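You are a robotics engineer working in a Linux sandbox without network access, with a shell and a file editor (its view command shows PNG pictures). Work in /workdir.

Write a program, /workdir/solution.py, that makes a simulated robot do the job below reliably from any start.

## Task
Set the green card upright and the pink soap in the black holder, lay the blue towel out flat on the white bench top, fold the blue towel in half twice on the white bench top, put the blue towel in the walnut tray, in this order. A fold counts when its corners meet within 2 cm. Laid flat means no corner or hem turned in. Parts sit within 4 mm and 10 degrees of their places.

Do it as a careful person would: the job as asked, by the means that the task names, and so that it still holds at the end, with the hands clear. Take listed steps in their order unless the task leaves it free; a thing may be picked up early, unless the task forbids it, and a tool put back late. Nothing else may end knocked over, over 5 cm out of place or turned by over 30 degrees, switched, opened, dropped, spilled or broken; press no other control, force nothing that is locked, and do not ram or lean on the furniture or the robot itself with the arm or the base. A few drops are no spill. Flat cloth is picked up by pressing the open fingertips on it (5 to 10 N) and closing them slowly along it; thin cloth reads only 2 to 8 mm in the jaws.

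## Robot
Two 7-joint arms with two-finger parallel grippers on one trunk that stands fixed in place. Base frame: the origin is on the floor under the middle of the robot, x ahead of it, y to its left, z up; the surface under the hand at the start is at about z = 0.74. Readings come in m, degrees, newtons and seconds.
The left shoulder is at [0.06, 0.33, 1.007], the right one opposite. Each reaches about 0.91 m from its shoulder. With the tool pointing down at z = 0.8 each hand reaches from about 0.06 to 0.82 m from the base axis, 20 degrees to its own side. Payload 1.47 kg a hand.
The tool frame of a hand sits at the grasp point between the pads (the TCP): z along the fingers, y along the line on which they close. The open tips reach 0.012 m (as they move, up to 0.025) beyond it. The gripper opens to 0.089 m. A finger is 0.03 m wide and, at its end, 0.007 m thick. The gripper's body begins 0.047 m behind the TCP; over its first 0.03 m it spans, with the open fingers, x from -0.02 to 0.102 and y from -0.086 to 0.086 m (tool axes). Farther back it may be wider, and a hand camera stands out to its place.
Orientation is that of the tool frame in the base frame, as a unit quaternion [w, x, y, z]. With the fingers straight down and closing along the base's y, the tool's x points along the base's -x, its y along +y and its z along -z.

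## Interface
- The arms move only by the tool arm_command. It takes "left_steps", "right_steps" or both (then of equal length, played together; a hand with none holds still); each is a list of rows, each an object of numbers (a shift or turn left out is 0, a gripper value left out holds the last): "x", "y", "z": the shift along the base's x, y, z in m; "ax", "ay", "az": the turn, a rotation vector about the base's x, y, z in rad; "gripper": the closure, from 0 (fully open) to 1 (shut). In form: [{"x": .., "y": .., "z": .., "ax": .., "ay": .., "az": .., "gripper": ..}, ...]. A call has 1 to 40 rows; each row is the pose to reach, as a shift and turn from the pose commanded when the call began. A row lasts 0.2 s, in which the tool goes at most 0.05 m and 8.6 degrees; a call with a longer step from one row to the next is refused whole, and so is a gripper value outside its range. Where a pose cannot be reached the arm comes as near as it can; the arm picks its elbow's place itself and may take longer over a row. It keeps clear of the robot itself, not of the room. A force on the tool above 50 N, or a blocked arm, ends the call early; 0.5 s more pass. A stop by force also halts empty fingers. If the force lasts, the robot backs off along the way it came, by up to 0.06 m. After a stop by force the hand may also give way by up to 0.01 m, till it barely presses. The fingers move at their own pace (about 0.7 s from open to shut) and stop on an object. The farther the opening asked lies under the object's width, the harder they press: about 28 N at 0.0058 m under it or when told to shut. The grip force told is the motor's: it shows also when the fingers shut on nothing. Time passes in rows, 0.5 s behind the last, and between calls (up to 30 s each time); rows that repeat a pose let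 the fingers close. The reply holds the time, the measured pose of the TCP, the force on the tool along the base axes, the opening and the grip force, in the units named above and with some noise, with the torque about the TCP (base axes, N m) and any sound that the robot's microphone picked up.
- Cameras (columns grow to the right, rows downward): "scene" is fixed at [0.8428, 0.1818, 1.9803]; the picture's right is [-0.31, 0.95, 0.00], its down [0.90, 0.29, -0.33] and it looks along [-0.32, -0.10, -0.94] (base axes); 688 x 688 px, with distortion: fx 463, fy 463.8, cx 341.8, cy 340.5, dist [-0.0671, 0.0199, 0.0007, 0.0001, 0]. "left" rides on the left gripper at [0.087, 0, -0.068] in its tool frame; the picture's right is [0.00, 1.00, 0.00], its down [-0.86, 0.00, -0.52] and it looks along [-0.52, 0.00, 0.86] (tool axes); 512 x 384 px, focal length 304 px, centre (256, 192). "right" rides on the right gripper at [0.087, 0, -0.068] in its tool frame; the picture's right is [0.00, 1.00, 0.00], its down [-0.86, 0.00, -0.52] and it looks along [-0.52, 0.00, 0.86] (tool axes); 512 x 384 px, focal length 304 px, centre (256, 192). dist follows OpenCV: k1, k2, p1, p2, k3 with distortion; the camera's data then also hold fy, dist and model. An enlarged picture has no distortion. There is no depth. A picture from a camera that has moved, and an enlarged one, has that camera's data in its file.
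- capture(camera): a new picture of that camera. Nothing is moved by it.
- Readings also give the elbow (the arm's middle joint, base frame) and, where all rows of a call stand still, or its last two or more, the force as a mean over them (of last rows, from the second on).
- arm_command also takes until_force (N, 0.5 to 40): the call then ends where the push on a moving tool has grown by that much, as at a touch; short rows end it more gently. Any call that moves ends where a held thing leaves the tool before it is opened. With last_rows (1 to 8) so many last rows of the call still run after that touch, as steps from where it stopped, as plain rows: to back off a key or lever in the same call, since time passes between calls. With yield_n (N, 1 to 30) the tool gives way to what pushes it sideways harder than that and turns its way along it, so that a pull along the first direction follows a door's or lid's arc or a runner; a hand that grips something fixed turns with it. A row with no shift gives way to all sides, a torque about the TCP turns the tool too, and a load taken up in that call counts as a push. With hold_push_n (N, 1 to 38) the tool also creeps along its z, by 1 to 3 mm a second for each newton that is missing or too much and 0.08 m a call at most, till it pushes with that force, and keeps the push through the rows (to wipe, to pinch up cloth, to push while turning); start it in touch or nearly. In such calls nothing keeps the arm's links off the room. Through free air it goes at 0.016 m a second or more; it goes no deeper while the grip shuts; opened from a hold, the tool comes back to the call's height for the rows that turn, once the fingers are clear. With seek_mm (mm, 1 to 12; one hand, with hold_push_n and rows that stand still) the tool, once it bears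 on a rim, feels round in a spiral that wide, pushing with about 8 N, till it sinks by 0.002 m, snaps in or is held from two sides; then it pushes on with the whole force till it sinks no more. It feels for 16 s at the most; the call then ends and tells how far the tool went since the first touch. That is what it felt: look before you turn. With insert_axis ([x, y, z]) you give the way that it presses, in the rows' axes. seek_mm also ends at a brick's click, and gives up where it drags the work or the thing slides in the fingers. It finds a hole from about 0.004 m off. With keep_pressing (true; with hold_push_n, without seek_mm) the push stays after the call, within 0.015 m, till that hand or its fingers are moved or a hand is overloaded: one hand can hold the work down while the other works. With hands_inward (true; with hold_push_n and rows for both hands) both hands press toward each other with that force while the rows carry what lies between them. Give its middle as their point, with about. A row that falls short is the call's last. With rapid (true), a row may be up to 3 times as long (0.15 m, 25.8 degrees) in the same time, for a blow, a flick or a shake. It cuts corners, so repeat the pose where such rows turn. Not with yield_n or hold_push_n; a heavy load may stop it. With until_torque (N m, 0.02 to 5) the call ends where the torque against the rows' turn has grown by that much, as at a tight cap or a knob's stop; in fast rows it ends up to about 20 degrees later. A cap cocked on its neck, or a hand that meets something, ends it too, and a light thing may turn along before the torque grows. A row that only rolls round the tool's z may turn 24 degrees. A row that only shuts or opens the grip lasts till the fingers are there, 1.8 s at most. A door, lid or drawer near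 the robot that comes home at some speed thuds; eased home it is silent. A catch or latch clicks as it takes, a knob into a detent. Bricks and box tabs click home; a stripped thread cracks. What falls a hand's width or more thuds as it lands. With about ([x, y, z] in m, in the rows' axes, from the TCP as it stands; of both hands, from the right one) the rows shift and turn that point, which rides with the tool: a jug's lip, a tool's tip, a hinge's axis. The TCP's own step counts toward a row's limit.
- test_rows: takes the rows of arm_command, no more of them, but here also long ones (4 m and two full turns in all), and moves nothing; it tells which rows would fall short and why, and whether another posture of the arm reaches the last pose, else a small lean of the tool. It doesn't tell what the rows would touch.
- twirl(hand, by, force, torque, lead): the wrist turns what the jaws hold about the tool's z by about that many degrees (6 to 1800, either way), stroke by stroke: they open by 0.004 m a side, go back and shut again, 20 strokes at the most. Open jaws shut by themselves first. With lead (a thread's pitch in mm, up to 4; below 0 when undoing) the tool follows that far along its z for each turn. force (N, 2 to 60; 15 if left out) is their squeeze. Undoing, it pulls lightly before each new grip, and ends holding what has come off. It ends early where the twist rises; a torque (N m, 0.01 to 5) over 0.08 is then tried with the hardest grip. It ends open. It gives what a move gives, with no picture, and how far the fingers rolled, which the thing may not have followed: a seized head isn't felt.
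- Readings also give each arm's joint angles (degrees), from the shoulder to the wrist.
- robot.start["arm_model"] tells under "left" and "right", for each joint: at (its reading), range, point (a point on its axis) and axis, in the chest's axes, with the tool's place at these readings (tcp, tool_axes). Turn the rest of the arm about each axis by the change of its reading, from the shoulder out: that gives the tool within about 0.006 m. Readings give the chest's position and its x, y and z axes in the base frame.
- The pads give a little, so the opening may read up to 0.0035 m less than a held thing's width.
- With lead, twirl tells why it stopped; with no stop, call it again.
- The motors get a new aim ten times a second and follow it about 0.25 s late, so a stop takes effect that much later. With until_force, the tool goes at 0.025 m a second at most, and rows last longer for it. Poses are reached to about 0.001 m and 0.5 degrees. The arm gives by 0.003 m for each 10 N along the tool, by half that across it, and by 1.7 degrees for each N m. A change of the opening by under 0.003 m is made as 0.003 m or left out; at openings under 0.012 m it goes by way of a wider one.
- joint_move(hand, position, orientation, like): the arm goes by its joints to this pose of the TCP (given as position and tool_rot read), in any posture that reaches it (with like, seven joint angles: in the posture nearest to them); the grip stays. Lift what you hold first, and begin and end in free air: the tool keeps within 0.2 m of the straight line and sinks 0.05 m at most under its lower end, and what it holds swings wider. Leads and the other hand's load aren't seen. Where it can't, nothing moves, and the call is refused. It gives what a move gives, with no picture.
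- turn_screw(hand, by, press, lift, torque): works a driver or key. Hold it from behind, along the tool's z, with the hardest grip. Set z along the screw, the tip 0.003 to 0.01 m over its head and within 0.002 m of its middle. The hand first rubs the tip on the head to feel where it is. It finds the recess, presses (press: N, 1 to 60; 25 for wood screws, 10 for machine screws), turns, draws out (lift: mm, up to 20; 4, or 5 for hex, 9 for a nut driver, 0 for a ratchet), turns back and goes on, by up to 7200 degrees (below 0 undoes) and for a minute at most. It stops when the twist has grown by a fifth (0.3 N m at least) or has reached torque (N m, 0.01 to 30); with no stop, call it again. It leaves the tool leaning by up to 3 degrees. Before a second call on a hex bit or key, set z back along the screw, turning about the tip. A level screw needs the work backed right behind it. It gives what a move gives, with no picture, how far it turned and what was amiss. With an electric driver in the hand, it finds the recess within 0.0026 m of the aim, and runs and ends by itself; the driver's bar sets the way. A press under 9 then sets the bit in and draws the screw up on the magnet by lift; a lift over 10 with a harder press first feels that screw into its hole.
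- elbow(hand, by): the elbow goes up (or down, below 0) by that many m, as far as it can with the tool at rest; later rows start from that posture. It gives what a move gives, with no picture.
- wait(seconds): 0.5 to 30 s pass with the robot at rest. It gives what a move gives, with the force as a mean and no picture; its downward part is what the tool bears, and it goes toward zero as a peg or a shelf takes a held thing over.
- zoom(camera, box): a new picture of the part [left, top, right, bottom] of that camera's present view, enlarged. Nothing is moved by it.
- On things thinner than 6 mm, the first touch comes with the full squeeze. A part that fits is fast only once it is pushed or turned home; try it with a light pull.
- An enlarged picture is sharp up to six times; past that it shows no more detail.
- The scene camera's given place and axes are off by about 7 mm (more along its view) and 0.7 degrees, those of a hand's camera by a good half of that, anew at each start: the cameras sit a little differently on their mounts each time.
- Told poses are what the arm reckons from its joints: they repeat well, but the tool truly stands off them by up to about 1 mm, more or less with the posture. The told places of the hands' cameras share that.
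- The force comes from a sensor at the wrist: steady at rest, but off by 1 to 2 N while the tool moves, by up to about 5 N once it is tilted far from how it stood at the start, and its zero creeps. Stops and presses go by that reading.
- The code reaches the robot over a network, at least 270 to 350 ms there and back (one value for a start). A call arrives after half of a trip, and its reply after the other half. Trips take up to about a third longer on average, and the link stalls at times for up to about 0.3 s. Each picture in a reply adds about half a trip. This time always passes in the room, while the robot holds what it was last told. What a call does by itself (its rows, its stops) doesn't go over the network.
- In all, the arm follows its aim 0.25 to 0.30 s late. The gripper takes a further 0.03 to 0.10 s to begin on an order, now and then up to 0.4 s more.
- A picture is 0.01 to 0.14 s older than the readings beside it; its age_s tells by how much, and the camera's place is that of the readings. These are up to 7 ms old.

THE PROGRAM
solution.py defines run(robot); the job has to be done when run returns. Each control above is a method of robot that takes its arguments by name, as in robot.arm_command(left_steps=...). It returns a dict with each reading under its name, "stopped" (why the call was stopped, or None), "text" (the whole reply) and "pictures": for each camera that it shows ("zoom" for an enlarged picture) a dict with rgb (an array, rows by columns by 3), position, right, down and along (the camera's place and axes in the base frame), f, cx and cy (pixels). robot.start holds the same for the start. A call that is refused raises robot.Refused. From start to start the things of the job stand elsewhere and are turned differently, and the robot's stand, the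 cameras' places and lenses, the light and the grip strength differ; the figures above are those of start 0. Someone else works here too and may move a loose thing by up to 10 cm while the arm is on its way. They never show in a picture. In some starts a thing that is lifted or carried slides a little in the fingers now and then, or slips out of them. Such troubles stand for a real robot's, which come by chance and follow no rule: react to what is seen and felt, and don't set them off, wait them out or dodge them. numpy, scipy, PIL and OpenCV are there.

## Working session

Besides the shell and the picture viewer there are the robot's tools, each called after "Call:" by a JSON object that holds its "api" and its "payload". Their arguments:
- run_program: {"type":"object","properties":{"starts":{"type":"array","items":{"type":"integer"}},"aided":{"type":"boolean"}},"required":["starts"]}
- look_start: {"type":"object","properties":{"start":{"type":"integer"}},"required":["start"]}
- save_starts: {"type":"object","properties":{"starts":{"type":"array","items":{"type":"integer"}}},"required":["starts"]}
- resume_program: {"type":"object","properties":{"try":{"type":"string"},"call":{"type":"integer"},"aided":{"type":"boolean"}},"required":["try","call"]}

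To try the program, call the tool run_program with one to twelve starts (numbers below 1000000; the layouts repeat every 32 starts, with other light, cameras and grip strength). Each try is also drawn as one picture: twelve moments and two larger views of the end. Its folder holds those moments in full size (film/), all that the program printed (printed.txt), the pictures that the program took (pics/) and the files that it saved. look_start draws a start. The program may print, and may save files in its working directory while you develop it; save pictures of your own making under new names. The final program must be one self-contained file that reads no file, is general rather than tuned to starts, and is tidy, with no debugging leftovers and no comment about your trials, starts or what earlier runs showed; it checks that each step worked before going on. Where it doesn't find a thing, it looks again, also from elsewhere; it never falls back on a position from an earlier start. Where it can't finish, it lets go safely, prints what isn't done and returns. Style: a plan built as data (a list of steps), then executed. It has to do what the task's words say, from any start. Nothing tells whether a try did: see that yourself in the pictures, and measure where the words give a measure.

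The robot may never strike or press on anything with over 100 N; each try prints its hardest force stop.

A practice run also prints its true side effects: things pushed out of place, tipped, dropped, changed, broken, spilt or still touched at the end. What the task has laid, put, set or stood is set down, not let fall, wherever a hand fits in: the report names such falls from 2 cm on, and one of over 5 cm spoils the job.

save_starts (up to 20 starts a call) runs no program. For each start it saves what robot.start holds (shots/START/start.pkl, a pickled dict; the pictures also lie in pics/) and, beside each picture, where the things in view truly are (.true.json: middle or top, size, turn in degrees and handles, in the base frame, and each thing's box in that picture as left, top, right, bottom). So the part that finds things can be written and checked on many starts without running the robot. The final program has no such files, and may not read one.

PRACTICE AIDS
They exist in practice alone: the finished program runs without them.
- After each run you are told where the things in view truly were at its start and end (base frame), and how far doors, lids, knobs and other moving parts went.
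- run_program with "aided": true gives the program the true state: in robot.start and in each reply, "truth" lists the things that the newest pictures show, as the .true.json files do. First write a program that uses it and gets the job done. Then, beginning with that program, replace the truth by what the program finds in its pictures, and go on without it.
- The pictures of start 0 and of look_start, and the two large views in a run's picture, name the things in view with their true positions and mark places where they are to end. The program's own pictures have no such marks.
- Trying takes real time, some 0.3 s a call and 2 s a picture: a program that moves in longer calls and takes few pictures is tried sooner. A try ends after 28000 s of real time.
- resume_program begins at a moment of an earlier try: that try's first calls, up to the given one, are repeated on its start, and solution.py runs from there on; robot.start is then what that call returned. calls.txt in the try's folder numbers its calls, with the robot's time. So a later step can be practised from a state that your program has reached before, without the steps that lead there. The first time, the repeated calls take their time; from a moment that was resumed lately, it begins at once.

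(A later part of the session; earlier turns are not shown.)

```bash
cd /workdir && cat src/a_base.py src/b_rig.py src/c_view.py
```

```text
import math
from copy import copy
from functools import cached_property, partial
from itertools import cycle, product, takewhile
from typing import Callable, NamedTuple

import cv2
import numpy as np
from scipy import ndimage, optimize
from scipy.spatial import KDTree, distance_matrix
from scipy.spatial.transform import Rotation

HANDS = ("left", "right")
UP = np.array([0.0, 0.0, 1.0])
MAX_OPENING = 0.089
TIPS = 0.025
TOP = 0.74


# ---------------------------------------------------------------- geometry

def other(hand):
    return HANDS[1 - HANDS.index(hand)]


def unit(v):
    v = np.asarray(v, float)
    return v / max(np.linalg.norm(v), 1e-12)


def wrap(angle, period=360.0):
    return (angle + period / 2) % period - period / 2


def direction(angle):
    return np.array([math.cos(math.radians(angle)), math.sin(math.radians(angle))])


def angle_of(v):
    return math.degrees(math.atan2(v[1], v[0]))


def across(v):
    return np.array([-v[1], v[0]])


def at_height(xy, z):
    return np.array([xy[0], xy[1], z], float)


def turn(vector):
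    return cv2.Rodrigues(np.asarray(vector, float))[0]


def turn_vector(matrix):
    return Rotation.from_matrix(matrix).as_rotvec()


def tool_axes(heading, lean=(0.0, 0.0)):
    """Fingers down with the camera side towards `heading`, then the tips swung along `lean` (degrees)."""
    x = at_height(direction(heading), 0.0)
    upright = np.column_stack([x, np.cross(-UP, x), -UP])
    return turn(np.radians([lean[1], -lean[0], 0.0])) @ upright


def tip_reach(opening):
    """How far the fingertips stand beyond the tool point."""
    return TIPS - 0.013 * (opening / MAX_OPENING) ** 2


def box_corners(box):
    return np.array(list(product(*np.transpose(box))))


class Frame:
    """A place with three axes."""

    def __init__(self, origin, axes):
        self.origin, self.axes = np.array(origin, float), np.array(axes, float)

    @classmethod
    def level(cls, origin, yaw):
        return cls(origin, turn(UP * math.radians(yaw)))

    @property
    def yaw(self):
        return angle_of(self.axes[:, 0])

    @property
    def tilt(self):
        return math.degrees(math.acos(min(1.0, abs(self.axes[2, 2]))))

    def outward(self, points):
        return np.asarray(points, float) @ self.axes.T + self.origin

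    def inward(self, points):
        return (np.asarray(points, float) - self.origin) @ self.axes

    def inverse(self):
        return Frame(self.inward(np.zeros(3)), self.axes.T)

    def __matmul__(self, other):
        return Frame(self.outward(other.origin), self.axes @ other.axes)


class Chain:
    """Kinematics of one arm."""

    def __init__(self, model, chest, chest_axes):
        frame = np.array(chest_axes, float).T
        self.zero = np.radians(model["at"])
        self.limits = np.radians(model["range"])
        self.points = np.array(model["point"]) @ frame.T + chest
        self.axes = np.array([unit(frame @ a) for a in model["axis"]])
        self.tcp = frame @ model["tcp"] + chest
        self.tool = Rotation.from_matrix(frame @ np.array(model["tool_axes"]).T).as_matrix()
        self.shoulder = self.points[0]
        self.spin = np.sign(self.axes[0][2])

    def forward(self, q):
        rot, shift = np.eye(3), np.zeros(3)
        points, axes = np.empty((7, 3)), np.empty((7, 3))
        for i in range(7):
            points[i], axes[i] = rot @ self.points[i] + shift, rot @ self.axes[i]
            step = turn(axes[i] * (q[i] - self.zero[i]))
            rot, shift = step @ rot, step @ (shift - points[i]) + points[i]
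        return rot @ self.tcp + shift, rot @ self.tool, points, axes

    def azimuth(self, position):
        return angle_of(np.asarray(position)[:2] - self.shoulder[:2])

    def overreach(self, tips, leans):
        """By how much the arm is too short for fingertips at a place, with each of these leans of the fingers."""
        leans = np.radians(leans)
        size = np.linalg.norm(leans, axis=-1, keepdims=True)
        offset = tips - self.shoulder
        along = np.concatenate([leans * np.sinc(size / np.pi), -np.cos(size)], -1) @ offset
        return np.maximum(np.hypot(along - 0.272, np.sqrt(offset @ offset - along ** 2) - 0.076) - 0.625, 0.0)

    def solve(self, position, axes, seed=None):
        """Elbow-up joint angles for a pose, or None."""
        if seed is None:
            azimuth = self.azimuth(position)
            roll = self.spin * wrap(azimuth - angle_of(axes[:, 0]))
            seed = np.radians([self.spin * azimuth, 20.0, 0.0, 100.0, 0.0, 80.0, roll])
        q = np.array(seed, float)
        for _ in range(40):
            tcp, tool, points, joint_axes = self.forward(q)
            error = np.r_[position - tcp, 0.3 * cv2.Rodrigues(axes @ tool.T)[0].ravel(), -0.02 * q[2]]
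            if np.linalg.norm(error[:6]) < 3e-4 and abs(q[2]) < 0.02:
                return q
            jacobian = np.vstack([np.cross(joint_axes, tcp - points).T, 0.3 * joint_axes.T, 0.02 * np.eye(7)[2]])
            step = np.linalg.solve(jacobian.T @ jacobian + 1e-5 * np.eye(7), jacobian.T @ error)
            q = np.clip(q + step * min(1.0, 0.4 / np.abs(step).max()), self.limits[:, 0] + 0.05, self.limits[:, 1] - 0.05)
            q[3] = max(q[3], math.radians(32.0))
        return None


# ---------------------------------------------------------------- the robot

class Trouble(Exception):
    """A step did not go as planned."""


class Pose:
    """A hand's place: where its shut fingertips are, the heading of its camera side, the fingers' lean, the opening."""

    BALLS = np.array([(0.0, 0.0, 0.0, 0.03), (0.0, -0.03, -0.05, 0.03), (0.0, 0.03, -0.05, 0.03), (0.085, 0.0, -0.07, 0.03),
                      (0.0, 0.0, -0.1, 0.05), (0.0, 0.0, -0.17, 0.055), (0.0, 0.0, -0.24, 0.06)])

    def __init__(self, position, heading, lean=(0.0, 0.0), opening=None):
        self.position = np.array(position, float)
        self.heading = float(heading)
        self.lean = np.array(lean, float)
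        self.opening = opening

    @classmethod
    def of(cls, tool):
        fingers = tool.axes[:, 2]
        lean = unit(fingers[:2]) * math.degrees(math.atan2(np.linalg.norm(fingers[:2]), -fingers[2]))
        upright = turn(np.radians([-lean[1], lean[0], 0.0])) @ tool.axes
        return cls(tool.origin + TIPS * fingers, angle_of(upright[:, 0]), lean)

    @cached_property
    def axes(self):
        return tool_axes(self.heading, self.lean)

    @property
    def tcp(self):
        return self.position - TIPS * self.axes[:, 2]

    @property
    def tool(self):
        return Frame(self.tcp, self.axes)

    def but(self, shift=(0.0, 0.0, 0.0), z=None, **changes):
        fields = dict(position=self.position, heading=self.heading, lean=self.lean, opening=None)
        fields.update(changes)
        pose = Pose(**fields)
        pose.position += shift
        if z is not None:
            pose.position[2] = z
        return pose

    def clearance(self, points, opening):
        """The least distance from the hand, with its camera, to these points."""
        if not len(points):
            return 1.0
        local, half = self.tool.inward(points), opening / 2
        local[:, 1] = np.abs(local[:, 1])
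        parts = np.array([[(-0.016, 0.0, -0.03), (0.016, half + 0.012, tip_reach(opening))],
                          [(-0.02, 0.0, -0.2), (0.02, half + 0.042, -0.022)],
                          [(-0.04, 0.0, -0.2), (0.105, 0.045, -0.047)]])
        outside = np.maximum(parts[:, :1] - local, local - parts[:, 1:])
        return float((np.linalg.norm(np.maximum(outside, 0), axis=2) + np.minimum(outside.max(2), 0)).min())


class Rig:
    """The robot's calls, with its newest readings."""

    def __init__(self, robot):
        self.robot = robot
        self.state = dict(robot.start)
        chest = np.array(self.state["chest position"], float)
        self.chain = {h: Chain(robot.start["arm_model"][h], chest, self.state["chest axes"]) for h in HANDS}

    def call(self, control, **arguments):
        reply = getattr(self.robot, control)(**arguments)
        self.state.update(reply)
        return reply

    def tool(self, hand):
        w, x, y, z = self.state[hand + "_tool_rot"]
        return Frame(self.state[hand + "_position"], Rotation.from_quat([x, y, z, w]).as_matrix())

    def pose(self, hand):
        return Pose.of(self.tool(hand))

    def position(self, hand):
        return self.pose(hand).position

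    def opening(self, hand):
        return self.state[hand + "_opening"]

    def force(self, hand):
        return np.array(self.state[hand + "_ft_force"], float)

    def joints(self, hand):
        return np.array(self.state[hand + "_joint angles"], float)

    def solids(self, hand):
        """Sets of points whose hulls hold the arm's links, the hand and its camera."""
        joints, tool = self.chain[hand].forward(np.radians(self.joints(hand)))[2], self.tool(hand)
        ball = 0.068 * np.array([unit(way) for way in product((-1, 0, 1), repeat=3)])
        line = [joints[0], joints[3], joints[4], joints[5], joints[6], tool.outward(UP * -0.14)]
        links = [np.vstack([a + ball, b + ball]) for a, b in zip(line, line[1:])]
        parts = [[(-0.02, -0.03, -0.05), (0.02, 0.03, TIPS)], [(-0.04, -0.065, -0.14), (0.04, 0.065, -0.03)],
                 [(0.0, -0.025, -0.1), (0.115, 0.025, -0.045)]]
        return links + [tool.outward(box_corners(part)) for part in parts]

    def roll(self, hand, pose):
        """The wrist's turn away from its middle."""
        return wrap(pose.heading - self.chain[hand].azimuth(pose.position))

    def leaning(self, hand, pose, line=None):
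        """The pose with the fingers swung outward, along `line` if given, as far as the arm needs to reach it."""
        outward = unit((pose.position - self.chain[hand].shoulder)[:2])
        way = outward if line is None else line * np.copysign(1.0, line @ outward)
        leans = pose.lean + np.arange(0.0, 56.0)[:, None] * way
        return pose.but(lean=leans[np.argmin(self.chain[hand].overreach(pose.position, leans))], opening=pose.opening)

    def gap(self, poses, forearms=True):
        """The room between the arms, with these hands at these poses and any other where it is."""
        balls = []
        for hand, chain in self.chain.items():
            pose = poses.get(hand) or self.pose(hand)
            balls.append(np.column_stack([pose.tool.outward(Pose.BALLS[:, :3]), Pose.BALLS[:, 3]]))
            joints = chain.solve(pose.tcp, pose.axes) if forearms else None
            if joints is not None:
                elbow, wrist = chain.forward(joints)[2][[3, 5]]
                balls[-1] = np.vstack([balls[-1], np.insert(np.linspace(elbow, wrist, 8), 3, 0.06, axis=1)])
        return (distance_matrix(balls[0][:, :3], balls[1][:, :3]) - balls[0][:, 3:] - balls[1][:, 3]).min()

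    def between(self, hand, a, b, share):
        """The pose part way from a to b, with the wrist turning the way that its range allows."""
        chain = self.chain[hand]
        sweep = wrap(chain.azimuth(b.position) - chain.azimuth(a.position)) + self.roll(hand, b) - self.roll(hand, a)
        return Pose(a.position + share * (b.position - a.position), a.heading + share * sweep,
                    a.lean + share * (b.lean - a.lean), b.opening)

    def sample(self, paths, speed):
        """Poses one row apart along the hands' paths."""
        last = {h: self.pose(h) for h in paths}
        rows = {h: [] for h in paths}
        for leg in range(max(len(p) for p in paths.values())):
            goals = {h: p[min(leg, len(p) - 1)] for h, p in paths.items()}
            count = 1
            for h, goal in goals.items():
                half = self.between(h, last[h], goal, 0.5)
                spin = 2 * math.hypot(half.heading - last[h].heading, np.linalg.norm(half.lean - last[h].lean))
                shift = np.linalg.norm(goal.position - last[h].position) + TIPS * math.radians(spin) * 0.5
                count = max(count, math.ceil(shift / min(0.2 * speed, 0.045)), math.ceil(spin / 7.5))
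            for h, goal in goals.items():
                rows[h] += [self.between(h, last[h], goal, (i + 1) / count) for i in range(count)]
            last = goals
        return rows

    @staticmethod
    def row(pose, tool):
        values = np.r_[pose.tcp - tool.origin, turn_vector(pose.axes @ tool.axes.T)]
        row = dict(zip(("x", "y", "z", "ax", "ay", "az"), values.tolist()))
        if pose.opening is not None:
            row["gripper"] = float(np.clip(1.0 - pose.opening / MAX_OPENING, 0.0, 1.0))
        return row

    def miss(self, hand, pose):
        """How far the hand is from a pose, in rows."""
        tool = self.tool(hand)
        spin = np.degrees(np.linalg.norm(turn_vector(pose.axes @ tool.axes.T)))
        return max(np.linalg.norm(pose.tcp - tool.origin) / 0.05, spin / 8.6)

    def play(self, rows, **options):
        """Sends poses as rows, in as few calls as may be. Returns why the arms stopped, or None."""
        rows = {h: list(poses) for h, poses in rows.items()}
        while all(rows.values()):
            gap = max(self.miss(h, poses[0]) for h, poses in rows.items())
            if gap > 1.8:
                return "an arm fell short"
            steps = {}
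            for h, poses in rows.items():
                if gap > 0.98:
                    poses.insert(0, self.between(h, self.pose(h), poses[0], 0.5))
                tool = self.tool(h)
                near = takewhile(lambda p: np.linalg.norm(turn_vector(p.axes @ tool.axes.T)) < 2.8, poses[:40])
                steps[h] = [self.row(pose, tool) for pose in near]
            count = min(len(s) for s in steps.values())
            reply = self.call("arm_command", **{h + "_steps": s[:count] for h, s in steps.items()}, **options)
            if reply["stopped"]:
                return reply["stopped"]
            rows = {h: poses[count:] for h, poses in rows.items()}
        return None

    def move(self, paths, speed=0.235, **options):
        rows = self.sample(paths, speed)
        room = min(self.gap(dict(zip(rows, poses)), False) for poses in zip(*rows.values()))
        if room < min(0.005, self.gap({}, False) - 0.002):
            return "the hands would meet"
        return self.play(rows, **options)

    def go(self, paths, speed=0.235):
        """A move that has to arrive."""
        stopped = self.move(paths, speed)
        if stopped or any(self.miss(h, path[-1]) > 0.4 for h, path in paths.items()):
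            raise Trouble(stopped or "an arm fell short")

    def route(self, hand, goal, height):
        """Up to a safe height, over, and down to the goal."""
        start, goal = self.pose(hand), self.leaning(hand, goal)
        if np.linalg.norm((goal.position - start.position)[:2]) < 0.012 and abs(wrap(goal.heading - start.heading)) < 6:
            return [goal] * 3
        return [self.leaning(hand, start.but(z=max(height, start.position[2]))),
                self.leaning(hand, goal.but(z=max(height, goal.position[2]), opening=goal.opening)), goal]

    def travel(self, goals, height=TOP + 0.13):
        self.go({h: self.route(h, goal, height) for h, goal in goals.items()})

    def grip(self, openings):
        self.play({h: [self.pose(h).but(opening=opening)] for h, opening in openings.items()})

    def rise(self, hands, z, speed=0.18):
        low = [h for h in hands if self.position(h)[2] < z - 0.005]
        if low:
            self.play(self.sample({h: [self.leaning(h, self.pose(h).but(z=z))] for h in low}, speed))

    def unwind(self, hand, pose):
        """Goes to a pose by the joints, ending with the elbow up."""
        self.rise([hand], TOP + 0.18)
        if self.position(hand)[2] < TOP + 0.14:
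            raise Trouble(f"the {hand} hand cannot rise")
        joints = self.chain[hand].solve(pose.tcp, pose.axes)
        x, y, z, w = Rotation.from_matrix(pose.axes).as_quat().tolist()
        try:
            self.call("joint_move", hand=hand, position=pose.tcp.tolist(), orientation=[w, x, y, z],
                      like=np.degrees(joints).tolist())
        except self.robot.Refused:
            self.move({hand: [pose]})


# ---------------------------------------------------------------- pictures

class View:
    """A picture with its camera."""

    def __init__(self, picture):
        self.rgb = np.ascontiguousarray(picture["rgb"])
        self.position = np.array(picture["position"], float)
        told = np.column_stack([picture["right"], picture["down"], picture["along"]])
        self.axes = Rotation.from_matrix(told).as_matrix()
        self.focal = np.array([picture["f"], picture.get("fy", picture["f"])], float)
        self.centre = np.array([picture["cx"], picture["cy"]], float) - 0.5
        self.dist = np.array(picture["dist"], float) if "dist" in picture else None
        self.size = np.array(self.rgb.shape[1::-1])
        self.clear = np.ones(self.rgb.shape[:2], np.uint8)
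        self.cast = np.ones(3)

    def hide(self, points):
        """Marks the part of the picture that a convex solid covers."""
        hull = cv2.convexHull(np.round(np.clip(self.project(points), -1e4, 1e4)).astype(np.int32))
        cv2.fillConvexPoly(self.clear, hull, 0)

    @cached_property
    def colour(self):
        """The picture smoothed and freed of its colour cast."""
        return (cv2.GaussianBlur(self.rgb.astype(np.float32), (0, 0), 0.8) + 4.0) / self.cast.astype(np.float32)

    @cached_property
    def red(self):
        return np.log(self.colour[..., 0] / self.colour[..., 1])

    @cached_property
    def blue(self):
        return np.log(self.colour[..., 2] / self.colour[..., 1])

    @cached_property
    def shade(self):
        """Brightness as a share of the brightness round about."""
        bright = self.colour.max(-1)
        step = max(1, round(0.006 * self.focal[0] * abs(self.axes[2, 2]) / (self.position[2] - TOP)))
        coarse = cv2.resize(bright, tuple((self.size // step).tolist()), interpolation=cv2.INTER_AREA)
        around = ndimage.gaussian_filter(ndimage.grey_closing(coarse, 25, mode="nearest"), 3, mode="nearest")
        return bright / cv2.resize(around, tuple(self.size.tolist()))

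    def read(self, image, points):
        pixels = self.project(points)
        return ndimage.map_coordinates(image, [pixels[..., 1], pixels[..., 0]], output=np.float32, order=1)

    def project(self, points):
        local = (np.asarray(points, float) - self.position) @ self.axes
        flat = local[..., :2] / np.maximum(local[..., 2:], 1e-4)
        if self.dist is not None:
            k1, k2, p1, p2, k3 = self.dist
            x, y = flat[..., 0], flat[..., 1]
            r2 = np.minimum(x * x + y * y, 1.5)
            radial = 1 + r2 * (k1 + r2 * (k2 + r2 * k3))
            flat = np.stack([x * radial + 2 * p1 * x * y + p2 * (r2 + 2 * x * x),
                             y * radial + p1 * (r2 + 2 * y * y) + 2 * p2 * x * y], -1)
        return flat * self.focal + self.centre

    def rays(self, pixels):
        flat = (np.asarray(pixels, float) - self.centre) / self.focal
        if self.dist is not None:
            flat = cv2.undistortPoints(flat.reshape(-1, 1, 2), np.eye(3), self.dist).reshape(flat.shape)
        return np.concatenate([flat, np.ones_like(flat[..., :1])], -1) @ self.axes.T

    def onto(self, pixels, z):
        """Where the rays of these pixels meet the level z."""
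        rays = self.rays(pixels)
        return self.position + rays * ((z - self.position[2]) / rays[..., 2:])

    def inside(self, pixels, margin=0):
        return np.all((pixels >= margin) & (pixels <= self.size - 1 - margin), -1)


class Grid:
    """A level raster: columns run along x and rows along y."""

    def __init__(self, low, high, cell):
        self.low, self.cell = np.array(low, float), cell
        self.shape = tuple(np.ceil((np.array(high) - self.low) / cell).astype(int)[::-1])

    def place(self, cells):
        return self.low + np.asarray(cells, float) * self.cell

    def index(self, xy):
        return (np.asarray(xy, float)[..., :2] - self.low) / self.cell

    def places(self, mask):
        return self.place(np.argwhere(mask)[:, ::-1])

    def read(self, image, xy, order=1, outside=0.0):
        cells = self.index(xy)
        return ndimage.map_coordinates(image, [np.atleast_1d(cells[..., 1]), np.atleast_1d(cells[..., 0])],
                                       output=np.float32, order=order, cval=outside)

    def from_above(self, view, z, image=None):
        """The picture laid onto the level z, and where it has pixels."""
        rows, columns = np.mgrid[:self.shape[0], :self.shape[1]]
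        points = np.dstack([self.place(np.dstack([columns, rows])), np.full(self.shape, z)])
        pixels = view.project(points).astype(np.float32)
        laid = cv2.remap(view.rgb if image is None else image, pixels[..., 0], pixels[..., 1], cv2.INTER_LINEAR)
        return laid, view.inside(pixels)


class Bench:
    """The bench top's rectangle."""

    SIZE = np.array([0.69, 1.39])

    def __init__(self, view):
        grid = Grid((-0.1, -1.5), (1.4, 1.5), 0.005)
        laid, seen = grid.from_above(view, TOP)
        light = laid.mean(-1) / np.percentile(laid[seen], 85)
        seen = ndimage.binary_erosion(seen, iterations=5)
        depth, length = np.round(self.SIZE / grid.cell).astype(int)
        rises = [np.clip(4 * ndimage.gaussian_filter(light, 1.6, order=order), -0.2, 0.2) * seen
                 for order in ((0, 1), (1, 0))]
        sides, ends = np.cumsum(rises[0], 0), np.cumsum(rises[1], 1)
        sides, ends = sides[length:] - sides[:-length], ends[:, depth:] - ends[:, :-depth]
        score = sides[:, :-depth] - 0.3 * sides[:, depth:] + ends[:-length] - ends[length:]
        self.low = grid.place(np.unravel_index(np.argmax(score), score.shape)[::-1])

    @property
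    def high(self):
        return self.low + self.SIZE

    def margin(self, points):
        """How far inside the edge these points lie."""
        xy = np.asarray(points)[..., :2]
        return np.minimum(xy - self.low, self.high - xy).min(-1)


class Eyes:
    """The three cameras, with what has been learnt of their colour casts and mounts."""

    FINGERTIPS = np.array([[0.0124, -0.0506, 0.012], [0.0124, 0.0506, 0.012]])

    def __init__(self, rig, pictures):
        self.rig = rig
        self.whole = {camera: View(picture) for camera, picture in pictures.items()}
        self.mount = {h: rig.tool(h).inverse() @ Frame(self.whole[h].position, self.whole[h].axes) for h in HANDS}
        self.cast = {camera: np.ones(3) for camera in pictures}
        self.offset = {camera: np.zeros(3) for camera in pictures}

    def correct(self, camera, view):
        view.cast = self.cast[camera]
        if camera == "scene":
            view.position = view.position + self.offset[camera]
            for solid in self.rig.solids("left") + self.rig.solids("right"):
                view.hide(solid)
            return view
        tool, opening = self.rig.tool(camera), self.rig.opening(camera)
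        view.position = view.position + tool.axes @ self.offset[camera]
        for side in (-1, 1):
            inner, tip = side * (opening / 2 - 0.001), tip_reach(opening) + 0.001
            end = box_corners([(-0.017, inner, -0.035), (0.017, inner + side * 0.011, tip)])
            knuckle = box_corners([(-0.02, inner, -0.045), (0.02, inner + side * 0.035, -0.028)])
            view.hide(tool.outward(np.vstack([end, knuckle])))
        return view

    def look(self, camera, points=None):
        """A new picture, enlarged to the part that holds these points."""
        if points is None:
            return self.correct(camera, View(self.rig.call("capture", camera=camera)["pictures"][camera]))
        whole = copy(self.whole[camera])
        if camera in HANDS:
            frame = self.rig.tool(camera) @ self.mount[camera]
            whole.position, whole.axes = frame.origin, frame.axes
        pixels = np.clip(whole.project(points), 0, whole.size)
        size = whole.size * np.clip(np.max(np.ptp(pixels, axis=0) / whole.size), 1 / 6, 1.0)
        low = np.clip((pixels.min(0) + pixels.max(0) - size) / 2, 0, whole.size - size)
        reply = self.rig.call("zoom", camera=camera, box=np.round(np.r_[low, low + size]).astype(int).tolist())
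        return self.correct(camera, View(reply["pictures"]["zoom"]))

    def balance(self, camera, view, points):
        """Takes the colour seen at these points for white."""
        pixels = np.round(view.project(points)).astype(int)
        columns, rows = pixels[view.inside(pixels)].T
        white = np.median(view.rgb[rows, columns], axis=0) + 4.0
        self.cast[camera] = white / white[1]

    def gauge(self, hand, view):
        """Finds the camera's true place on the hand from the open fingertips, seen against the bare bench."""
        tool, rays = self.rig.tool(hand), []
        for tip in self.FINGERTIPS:
            low = np.round(view.project(tool.outward(tip))).astype(int) - [45, 35]
            part = view.rgb[low[1]:low[1] + 70, low[0]:low[0] + 90].max(-1).astype(np.float32)
            part = cv2.resize(part, None, fx=4, fy=4, interpolation=cv2.INTER_LINEAR)
            labels = ndimage.label(part < (np.percentile(part, 2) + np.median(part)) / 2)[0]
            dark = labels == np.argmax(np.bincount(labels[-1, 60:-60], minlength=2)[1:]) + 1
            top = np.argmax(dark.sum(1) > 24)
            if not 8 < top < 260 or not 40 < dark[top + 7].sum() < 120:
                return False
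            pixel = np.array([np.argwhere(dark[top + 2:top + 8])[:, 1].mean() + 0.5, top]) / 4 - 0.5 + low
            rays.append(unit(view.rays(pixel) @ tool.axes))
        normals = np.array([np.eye(3) - np.outer(ray, ray) for ray in rays])
        gaps = np.einsum("nij,nj->ni", normals, self.FINGERTIPS - tool.inward(view.position))
        offset = np.linalg.solve(normals.sum(0), gaps.sum(0))
        if np.linalg.norm(offset) > 0.025 or np.abs(normals @ offset - gaps).max() > 0.0015:
            return False
        self.offset[hand] = self.offset[hand] + offset
        return True
```

```bash
cd /workdir && cat src/e_outline.py src/h_cloth.py
```

```text
# ---------------------------------------------------------------- the towel's silhouette

LENGTH, WIDTH = 0.44, 0.295


class Corner:
    """A corner of a silhouette, with the straight edges that leave it."""

    def __init__(self, tip, edges, lengths=(0.1, 0.1), blunt=0.0):
        self.tip, self.edges = np.array(tip, float), np.array(edges, float)
        self.lengths, self.blunt, self.covered = np.array(lengths), blunt, 0.0
        self.inward = unit(self.edges.sum(0))
        self.angle = math.degrees(math.acos(np.clip(self.edges[0] @ self.edges[1], -1.0, 1.0)))

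    def moved(self, shift):
        return Corner(self.tip + shift, self.edges)

    @property
    def doubt(self):
        """Near 0 for a free corner of the cloth itself; above 2 for what is more likely made by a fold."""
        return (((self.angle - 90) / 11) ** 2 + (max(self.blunt - 0.002, 0) / 0.002) ** 2
                + np.sum(np.maximum(0.045 - self.lengths, 0) / 0.012) + self.covered)


class Outline:
    """The silhouette of the blue cloth, seen from above."""

    STEP = 0.002

    def __init__(self, view, centre, half, z=TOP + 0.005):
        self.grid = grid = Grid(np.asarray(centre)[:2] - half, np.asarray(centre)[:2] + half, max(0.001, half / 280))
        blue, seen = grid.from_above(view, z, blueness(view))
        self.seen = seen & (grid.from_above(view, z, view.clear)[0] > 0)
        self.light = np.log(grid.from_above(view, z, view.colour[..., 2])[0] + 1.0)
        labels, count = ndimage.label(ndimage.binary_opening((cv2.GaussianBlur(blue, (0, 0), 0.7) > 0.5) & seen))
        sizes = np.bincount(labels.ravel(), minlength=2)[1:]
        self.mask = ndimage.binary_fill_holes(labels == np.argmax(sizes) + 1)
        self.area = self.mask.sum() * grid.cell ** 2
        self.points = grid.places(self.mask)[::7]
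        self.border = self.trace() if self.area > 4e-4 else np.zeros((0, 2))

    def trace(self):
        contour = max(cv2.findContours(self.mask.astype(np.uint8), cv2.RETR_EXTERNAL, cv2.CHAIN_APPROX_NONE)[0], key=len)
        line = self.grid.place(contour[::1 if cv2.contourArea(contour, True) > 0 else -1, 0])
        line = ndimage.gaussian_filter1d(line, 1.0, axis=0, mode="wrap")
        run = np.r_[0.0, np.cumsum(np.linalg.norm(np.diff(line, axis=0), axis=1))]
        return np.column_stack([np.interp(np.arange(0.0, run[-1], self.STEP), run, part) for part in line.T])

    @cached_property
    def known(self):
        """Which points of the border are the cloth's edge, and not that of something in front."""
        clear = ndimage.binary_erosion(self.seen, iterations=4).astype(np.float32)
        return self.grid.read(clear, self.border, order=0) > 0.5

    def edge(self, index, sense):
        """The straight stretch of border that leaves a point: a point on it, its direction and its length."""
        order = (index + sense * np.arange(2, min(250, len(self.border) // 2))) % len(self.border)
        points, count = self.border[order], 5
        while count < len(points) and self.known[order[count]]:
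            chord = points[count] - points[0]
            if np.abs((points[:count] - points[0]) @ across(unit(chord))).max() > 0.0008 + 0.03 * np.linalg.norm(chord):
                break
            count += 1
        near = points[:min(max(count - 2, 4), 22)]
        way = np.linalg.svd(near - near.mean(0))[2][0]
        return near.mean(0), way * np.sign(way @ (near[-1] - near[0])), (count + 1) * self.STEP

    def sheet(self, yaw):
        """The silhouette's four extreme corners, near left, near right, far right and far left as seen along `yaw`."""
        way = direction(yaw + wrap(cv2.minAreaRect(self.border.astype(np.float32))[2] - yaw, 90))
        tips = [self.border[np.argmax(self.border @ (x * way + y * across(way)))] for x, y in ((-1, 1), (-1, -1), (1, -1), (1, 1))]
        return [Corner(tip, (unit(tips[i - 3] - tip), unit(tips[i - 1] - tip))) for i, tip in enumerate(tips)]

    def steepness(self, blur):
        """By what share the brightness changes in a millimetre; it is high where one layer ends on another."""
        return ndimage.gaussian_gradient_magnitude(self.light, blur / self.grid.cell) * 0.001 / self.grid.cell

    def layers(self, inward):
        """At the open corner of a pile: the tip of the top layer, and the tips that stand out furthest."""
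        reach = round(0.055 / self.grid.cell)
        cells = np.dstack(np.mgrid[-reach:reach + 1, -reach:reach + 1][::-1])
        depth = np.linalg.norm(cells, axis=2)
        wedge = ((cells @ inward >= 0.8 * depth) & (depth <= reach)).astype(np.float32)
        steep = self.steepness(0.0008)
        labels = ndimage.label(~self.mask | (steep > max(0.035, 4 * np.median(steep[self.mask]))), np.ones((3, 3)))[0]
        rough = ((labels > 0) & (np.bincount(labels.ravel())[labels] > 12)).astype(np.float32)
        smooth = self.grid.places(self.mask & (cv2.filter2D(rough, -1, wedge, borderType=cv2.BORDER_CONSTANT) < 3.5))
        if not len(smooth):
            raise Trouble("the top layer of the towel is not smooth")
        outer = [self.border[np.argmin(self.border @ direction(angle_of(inward) + swing))] for swing in (-25, 0, 25)]
        return smooth[np.argmin(smooth @ inward)], np.array(outer)

    @cached_property
    def corners(self):
        """The outward corners, the likeliest to be the cloth's own first."""
        if len(self.border) < 40:
            return []
        before, after = self.border - np.roll(self.border, 5, 0), np.roll(self.border, -5, 0) - self.border
        bend = np.degrees(np.arctan2(before[:, 0] * after[:, 1] - before[:, 1] * after[:, 0], np.sum(before * after, 1)))
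        inner = ndimage.binary_erosion(self.mask, iterations=round(0.006 / self.grid.cell))
        places, steep = self.grid.places(inner), self.steepness(0.0015)[inner]
        found = []
        for index in np.flatnonzero((bend > 40) & (bend == ndimage.maximum_filter1d(bend, 11, mode="wrap"))):
            if not self.known[(index + np.arange(-5, 6)) % len(bend)].all():
                continue
            (a, first, reach), (b, second, other_reach) = self.edge(index, 1), self.edge(index, -1)
            if abs(first @ second) > 0.87:
                continue
            tip = a + first * np.linalg.solve(np.column_stack([first, -second]), b - a)[0]
            corner = Corner(tip, (first, second), (reach, other_reach), np.linalg.norm(self.border - tip, axis=1).min())
            near = np.linalg.norm(places - tip, axis=1) < 0.048
            corner.covered = min(3.0, 30 * np.mean(steep[near] > 0.03)) if near.any() else 3.0
            found.append(corner)
        return sorted(found, key=lambda corner: corner.doubt)


# ---------------------------------------------------------------- handling cloth

SIDE = {"left": 1, "right": -1}


class Room:
    """The free part of the bench."""

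    def __init__(self, station):
        self.bench = station.bench
        self.shoulders = {h: chain.shoulder[:2] for h, chain in station.rig.chain.items()}
        self.grid = grid = Grid(self.bench.low - 0.4, self.bench.high + 0.3, 0.004)
        cells = np.insert(grid.places(np.ones(grid.shape, bool)), 2, TOP, axis=1)
        taken = KDTree(np.vstack([station.clutter, (9, 9)])).query(cells[:, :2], distance_upper_bound=0.02)[0] < 0.01
        for shape, extra in ((HOLDER, 0.006), (TRAY, 0.0)):
            taken |= np.all(np.abs(station.where(shape).inward(cells)[:, :2]) < shape.size[:2] / 2 + extra, axis=1)
        taken = ndimage.binary_fill_holes(taken.reshape(grid.shape))
        self.space = (ndimage.distance_transform_edt(~taken) - ndimage.distance_transform_edt(taken)) * grid.cell

    def apart(self, places):
        """How far the arms, seen from above, keep from each other with the hands at these places."""
        gaps = []
        for hand in HANDS:
            arm, point = places[hand] - self.shoulders[hand], places[other(hand)] - self.shoulders[hand]
            share = np.clip(np.sum(arm * point, 1) / np.sum(arm * arm, 1), 0.0, 1.0)
            crossed = (SIDE[hand] * (arm[:, 0] * point[:, 1] - arm[:, 1] * point[:, 0]) > 0) & (share < 1)
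            gaps.append(np.linalg.norm(point - share[:, None] * arm, axis=1) * np.where(crossed, -1, 1))
        return np.min(gaps, axis=0)

    def site(self, length, width, reaches, pairs=(), overhang=0.0, yaws=range(-45, 46, 5), taper=1.0):
        """The best place for a rectangle of cloth, whose back end may overhang and taper, after its cost.

        Each of `reaches` is a hand, a point of the rectangle and how far from the shoulder that may lie at most;
        each of `pairs` gives points at which the two hands have to be at once."""
        patch = np.array(list(product(np.linspace(-0.5, 0.5, 15), np.linspace(-0.5, 0.5, 9)))) * [length, width]
        patch[:, 1] *= np.minimum(taper + 1.4 * (patch[:, 0] / length + 0.5), 1.0)
        centres = self.bench.low + np.array(list(product(np.arange(0.08, 0.42, 0.01), np.arange(0.3, 1.05, 0.01))))
        centres = centres[self.grid.read(self.space, centres) > min(0.1, 0.5 * self.grid.read(self.space, centres).max())]
        options = []
        for yaw in yaws:
            axes = turn(UP * math.radians(yaw))[:2, :2]
            points = centres[:, None] + patch @ axes.T
            space = self.grid.read(self.space, points).min(1)
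            margin = self.bench.margin(points[:, patch[:, 0] >= overhang - length / 2]).min(1)
            cost = (100 * np.maximum(0.008 - space, 0) + 400 * np.maximum(-0.01 - space, 0) + 3 * np.maximum(0.06 - space, 0)
                    + 100 * np.maximum(0.015 - margin, 0) + 3 * np.maximum(0.05 - margin, 0)
                    + 0.002 * abs(wrap(yaw, 180)) + 4 * np.maximum(0.29 - points[..., 0].min(1), 0))
            for hand, point, limit in reaches:
                reach = np.linalg.norm(centres + axes @ point - self.shoulders[hand], axis=1)
                cost += 2 * np.maximum(reach - limit + 0.1, 0) + 25 * np.maximum(reach - limit, 0)
            for pair in pairs:
                cost += 15 * np.maximum(0.2 - self.apart({h: centres + axes @ point for h, point in pair.items()}), 0)
            options.append((cost.min(), yaw, centres[cost.argmin()]))
        cost, yaw, centre = min(options, key=lambda option: option[0])
        return cost, Frame.level(at_height(centre, TOP), yaw)


class Pinch:
    """Where and how cloth is taken. The fingers close across `hem`, which points from the grip along the held edge.

    The hand shifts by `sweep` while they close, so that one finger can stand still."""

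    def __init__(self, place, hem, opening=0.05, force=8.0, tilt=(0.0, 0.0), height=0.008, sweep=(0.0, 0.0)):
        self.place, self.hem, self.tilt, self.sweep = (np.array(v, float) for v in (place, hem, tilt, sweep))
        self.opening, self.force, self.height = opening, force, height

    @classmethod
    def at(cls, corner, along):
        """Across the one of a corner's hems that runs nearest to `along`."""
        hem, side = sorted(corner.edges, key=lambda edge: -edge @ along)
        return cls(corner.tip + 0.019 * hem + 0.021 * side, hem)


class Cloth:
    """Sees, pinches, carries and lays the towel."""

    def __init__(self, station):
        self.station, self.rig, self.eyes = station, station.rig, station.eyes
        self.holding = station.pinching
        self.centre, self.yaw = None, 0.0

    def park(self, but=(), back=0.0):
        self.station.park([h for h in HANDS if h not in self.holding and h not in but], back)

    def look(self, z=TOP + 0.005):
        """The towel's silhouette in the scene camera, with the free hands out of the way."""
        self.park()
        for _ in range(3):
            if self.centre is None:
                self.centre = self.find()
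            view = self.eyes.look("scene", self.station.level_points(self.centre - 0.27, self.centre + 0.27, 2))
            outline = Outline(view, self.centre, 0.36, z)
            dev_outline(self, view, outline)  # DEV
            if outline.area < 0.008:
                self.centre = None
                continue
            self.centre = (outline.border.min(0) + outline.border.max(0)) / 2
            if view.inside(view.project(np.insert(outline.border, 2, TOP, axis=1)), 3).mean() > 0.97:
                break
        if self.centre is None:
            raise Trouble("the blue towel is not to be seen")
        self.station.heap = outline.points[::9]
        return outline

    def sheet(self, z):
        """The silhouette of the flat or folded towel, and its corners."""
        outline = self.look(z)
        corners = outline.sheet(self.yaw)
        self.yaw = angle_of(corners[2].tip + corners[3].tip - corners[0].tip - corners[1].tip)
        return outline, corners

    def find(self):
        bench = self.station.bench
        for back in (0.0, 0.1):
            self.park(back=back)
            outline = Outline(self.eyes.look("scene"), (bench.low + bench.high) / 2, 0.72)
            if outline.area > 0.008:
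                return outline.points.mean(0)
        raise Trouble("the blue towel is not to be seen")

    def pose_for(self, hand, pinch, facing):
        """The open fingertips just over the cloth, both equally high unless the pinch has a tilt."""
        pose = Pose(at_height(pinch.place, TOP + pinch.height), angle_of(pinch.hem) + facing, pinch.tilt, pinch.opening)
        pose = self.rig.leaning(hand, pose, pinch.hem)
        return pose.but(UP * 0.012 * abs(pose.axes[2, 0]), opening=pinch.opening)

    def passable(self, hand, pose):
        """The pose, leaning as the arm needs it and raised over what stands on the bench."""
        obstacles = self.station.obstacles()
        for lift in np.arange(0.0, 0.06, 0.004):
            raised = self.rig.leaning(hand, pose.but(UP * lift))
            if raised.clearance(obstacles, 0.05) > 0.008:
                break
        if lift: log('  raised', hand, lift)  # DEV
        return raised

    def effort(self, hand, pose):
        roll = abs(self.rig.roll(hand, pose))
        return (roll / 180 + 0.3 * max(roll - 160, 0) + 10 * (roll > 172) + (np.linalg.norm(pose.lean) / 14) ** 2
                + 2000 * self.rig.chain[hand].overreach(pose.position, pose.lean))

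    def approach(self, hand, pinch):
        """The better way round for the hand at a pinch, after its cost; above 10 it is not to be had."""
        options, obstacles = [], self.station.obstacles()
        for facing in (180, 0):
            pose = self.pose_for(hand, pinch, facing)
            cost = (self.effort(hand, pose) + (facing == 0) + 1500 * max(0.008 - pose.clearance(obstacles, pinch.opening), 0)
                    + 500 * max(0.022 - self.station.bench.margin(pinch.place), 0))
            if other(hand) in self.holding:
                cost += 250 * max(0.05 - min(self.rig.gap({hand: pose.but(UP * z)}) for z in (0.0, 0.11)), 0)
            options.append((cost, facing))
        return min(options)

    def close_look(self, hand, corner, z=TOP + 0.005, within=0.035):
        """A corner as the hand's camera shows it, or None where it is not near its expected place."""
        view = self.eyes.look(hand, self.station.level_points(corner.tip - within - 0.04, corner.tip + within + 0.04, 2))
        outline = Outline(view, corner.tip, within + 0.065, z)
        near = [c for c in outline.corners if np.linalg.norm(c.tip - corner.tip) < within and c.inward @ corner.inward > 0.85]
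        dev_corner(self, hand, view, outline, corner, near)  # DEV
        return near[0] if near else None

    def layers(self, camera, corner, z):
        """At a corner of the folded towel: the tip of the top layer, and the tips that stand out furthest."""
        middle = corner.tip + 0.025 * corner.inward
        view = self.eyes.look(camera, self.station.level_points(middle - 0.075, middle + 0.075, 2))
        top, outer = Outline(view, middle, 0.1, z).layers(corner.inward)
        dev_layers(self, camera, view, corner, z, top, outer)  # DEV
        return top, outer

    def hover(self, pinches, facings):
        self.park(but=pinches)
        self.rig.travel({h: self.pose_for(h, p, facings[h]).but(z=TOP + 0.1, opening=p.opening) for h, p in pinches.items()})

    def take_corners(self, corners, hems):
        """Hovers over corners, looks at them closely and pinches each across a hem. Returns them as last seen."""
        pinches = {h: Pinch.at(corner, hems[h]) for h, corner in corners.items()}
        facings = {h: self.approach(h, pinch)[1] for h, pinch in pinches.items()}
        self.hover(pinches, facings)
        closer = {h: self.close_look(h, corner) for h, corner in corners.items()}
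        if not all(closer.values()):
            raise Trouble("a corner of the towel is not where it was")
        self.pinch({h: Pinch.at(corner, hems[h]) for h, corner in closer.items()}, facings)
        return closer

    def pinch(self, pinches, facings, feel=False):
        """Lowers the open fingertips, presses them on the cloth and closes them slowly."""
        poses = {h: self.pose_for(h, pinch, facings[h]) for h, pinch in pinches.items()}
        above = {h: self.rig.leaning(h, pose.but(z=TOP + 0.06, opening=pose.opening)) for h, pose in poses.items()}
        self.rig.go({h: [above[h]] + [poses[h]] * (not feel) for h in poses}, 0.12)
        if feel:
            self.rig.move({h: [pose] for h, pose in poses.items()}, 0.025, until_force=3)
        shares = np.r_[np.zeros(4), np.linspace(0, 1, 10 if any(p.sweep.any() for p in pinches.values()) else 4)[1:]]
        rows = {h: [self.rig.pose(h).but(at_height(p.sweep * min(1.1 * share, 1), 0.0), opening=p.opening * (1 - share))
                    for share in shares] for h, p in pinches.items()}
        self.holding.update(facings)
        self.rig.play(rows, hold_push_n=max(p.force for p in pinches.values()))
        show(self.rig, 'pinched lean %s' % [round(np.linalg.norm(p.lean)) for p in poses.values()])  # DEV
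        self.check_grips()

    def walk(self, hand, pinch, facing, step):
        """Presses the open fingertips on the top layer and moves it by a step, first with one finger, then with the other."""
        pose, shares = self.pose_for(hand, pinch, facing), np.r_[np.zeros(3), np.linspace(0, 1, 11), 1.0]
        self.rig.go({hand: [pose]}, 0.12)
        self.rig.play({hand: [pose.but(at_height(step * share, 0.0), opening=pinch.opening - np.linalg.norm(step) * (1 - abs(1 - 2 * share)))
                              for share in shares]}, hold_push_n=pinch.force)
        self.rig.rise([hand], TOP + 0.1, 0.1)

    def empty_hands(self):
        return [h for h in self.holding if self.rig.opening(h) < 0.0018]

    def check_grips(self):
        if self.empty_hands():
            raise Trouble("the fingers hold no cloth")

    def let_go(self, hands, opening=0.05):
        rows = {h: [self.rig.pose(h).but(opening=opening)] * 2 for h in hands}
        for hand in rows:
            self.holding.pop(hand, None)
        if rows:
            self.rig.play(rows)
            self.rig.rise(rows, TOP + 0.14)

    def put_down(self):
        """Lowers whatever cloth is held onto free bench and lets go of it."""
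        self.let_go(self.empty_hands())
        try:
            if self.holding and (self.edge()[0][2] > TOP + 0.05 or self.station.bench.margin(self.edge()[0]) < 0.02):
                self.park()
                site = Room(self.station).site(0.34, 0.3, [(h, (0.1, SIDE[h] * 0.1), 0.7) for h in self.holding])[1]
                self.raise_grips()
                self.centre = site.origin[:2]
                self.carry(site, [(-0.05, 0.35), (0.1, 0.035)], 0.2 * (len(self.holding) - 1))
        finally:
            self.let_go(self.holding)

    def edge(self):
        """The middle, direction and span of what the hands hold."""
        places = [self.rig.position(h) for h in HANDS if h in self.holding]
        line = places[0] - places[-1]
        return np.mean(places, 0), wrap(angle_of(line) - 90), np.linalg.norm(line[:2])

    def path(self, stops, twist=0.0):
        """The holding hands' poses through these stops: each a middle, a direction and a span of the held edge."""
        middle, yaw, span = self.edge()
        last, line = np.r_[middle, yaw if len(self.holding) == 2 else stops[0][1], span], []
        for index, (middle, yaw, span) in enumerate(stops):
            stop = np.r_[middle, yaw, span]
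            count = math.ceil(max(np.linalg.norm((stop - last)[:3]) / 0.085, abs(stop[3] - last[3]) / 20, 1))
            line += [(last + share * (stop - last), (1 - share) * (index == 0)) for share in np.linspace(0, 1, count + 1)[1:]]
            last = stop
        paths = {}
        for hand, facing in self.holding.items():
            places = [stop[:3] + at_height(SIDE[hand] * stop[4] / 2 * across(direction(stop[3])), 0.0) for stop, _ in line]
            azimuths = np.array([self.rig.chain[hand].azimuth(place) for place in places])
            rolls = np.array([stop[3] for stop, _ in line]) - 90 * SIDE[hand] + facing + twist - azimuths
            rolls = np.unwrap(np.r_[self.rig.roll(hand, self.rig.pose(hand)), rolls], period=360)
            rolls = np.clip(rolls[1:] + (rolls[0] - rolls[1]) * np.array([lag for _, lag in line]), -160, 160)
            paths[hand] = [self.passable(hand, Pose(*pose)) for pose in zip(places, azimuths + rolls)]
        return paths

    def carry(self, site, stops, span=0.0, twist=0.0):
        """Takes the held edge along a site's middle line, through stops given by their place along it and height."""
        self.rig.go(self.path([(site.outward((x, 0.0, z)), wrap(site.yaw, 180), span) for x, z in stops], twist), 0.22)
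        self.check_grips()

    def raise_grips(self, z=TOP + 0.11):
        self.rig.go({h: [self.rig.leaning(h, self.rig.pose(h).but(z=max(z, self.rig.position(h)[2])))] for h in self.holding}, 0.15)
        self.check_grips()

    def stretch(self, limit):
        """Draws the hands apart till the cloth is taut. Returns the span."""
        middle, yaw, _ = self.edge()
        stopped = self.rig.move(self.path([(middle, yaw, limit)]), 0.025, until_force=2)
        show(self.rig, f'stretched {self.edge()[2]:.3f}')  # DEV
        self.check_grips()
        return self.edge()[2] if stopped else limit
```

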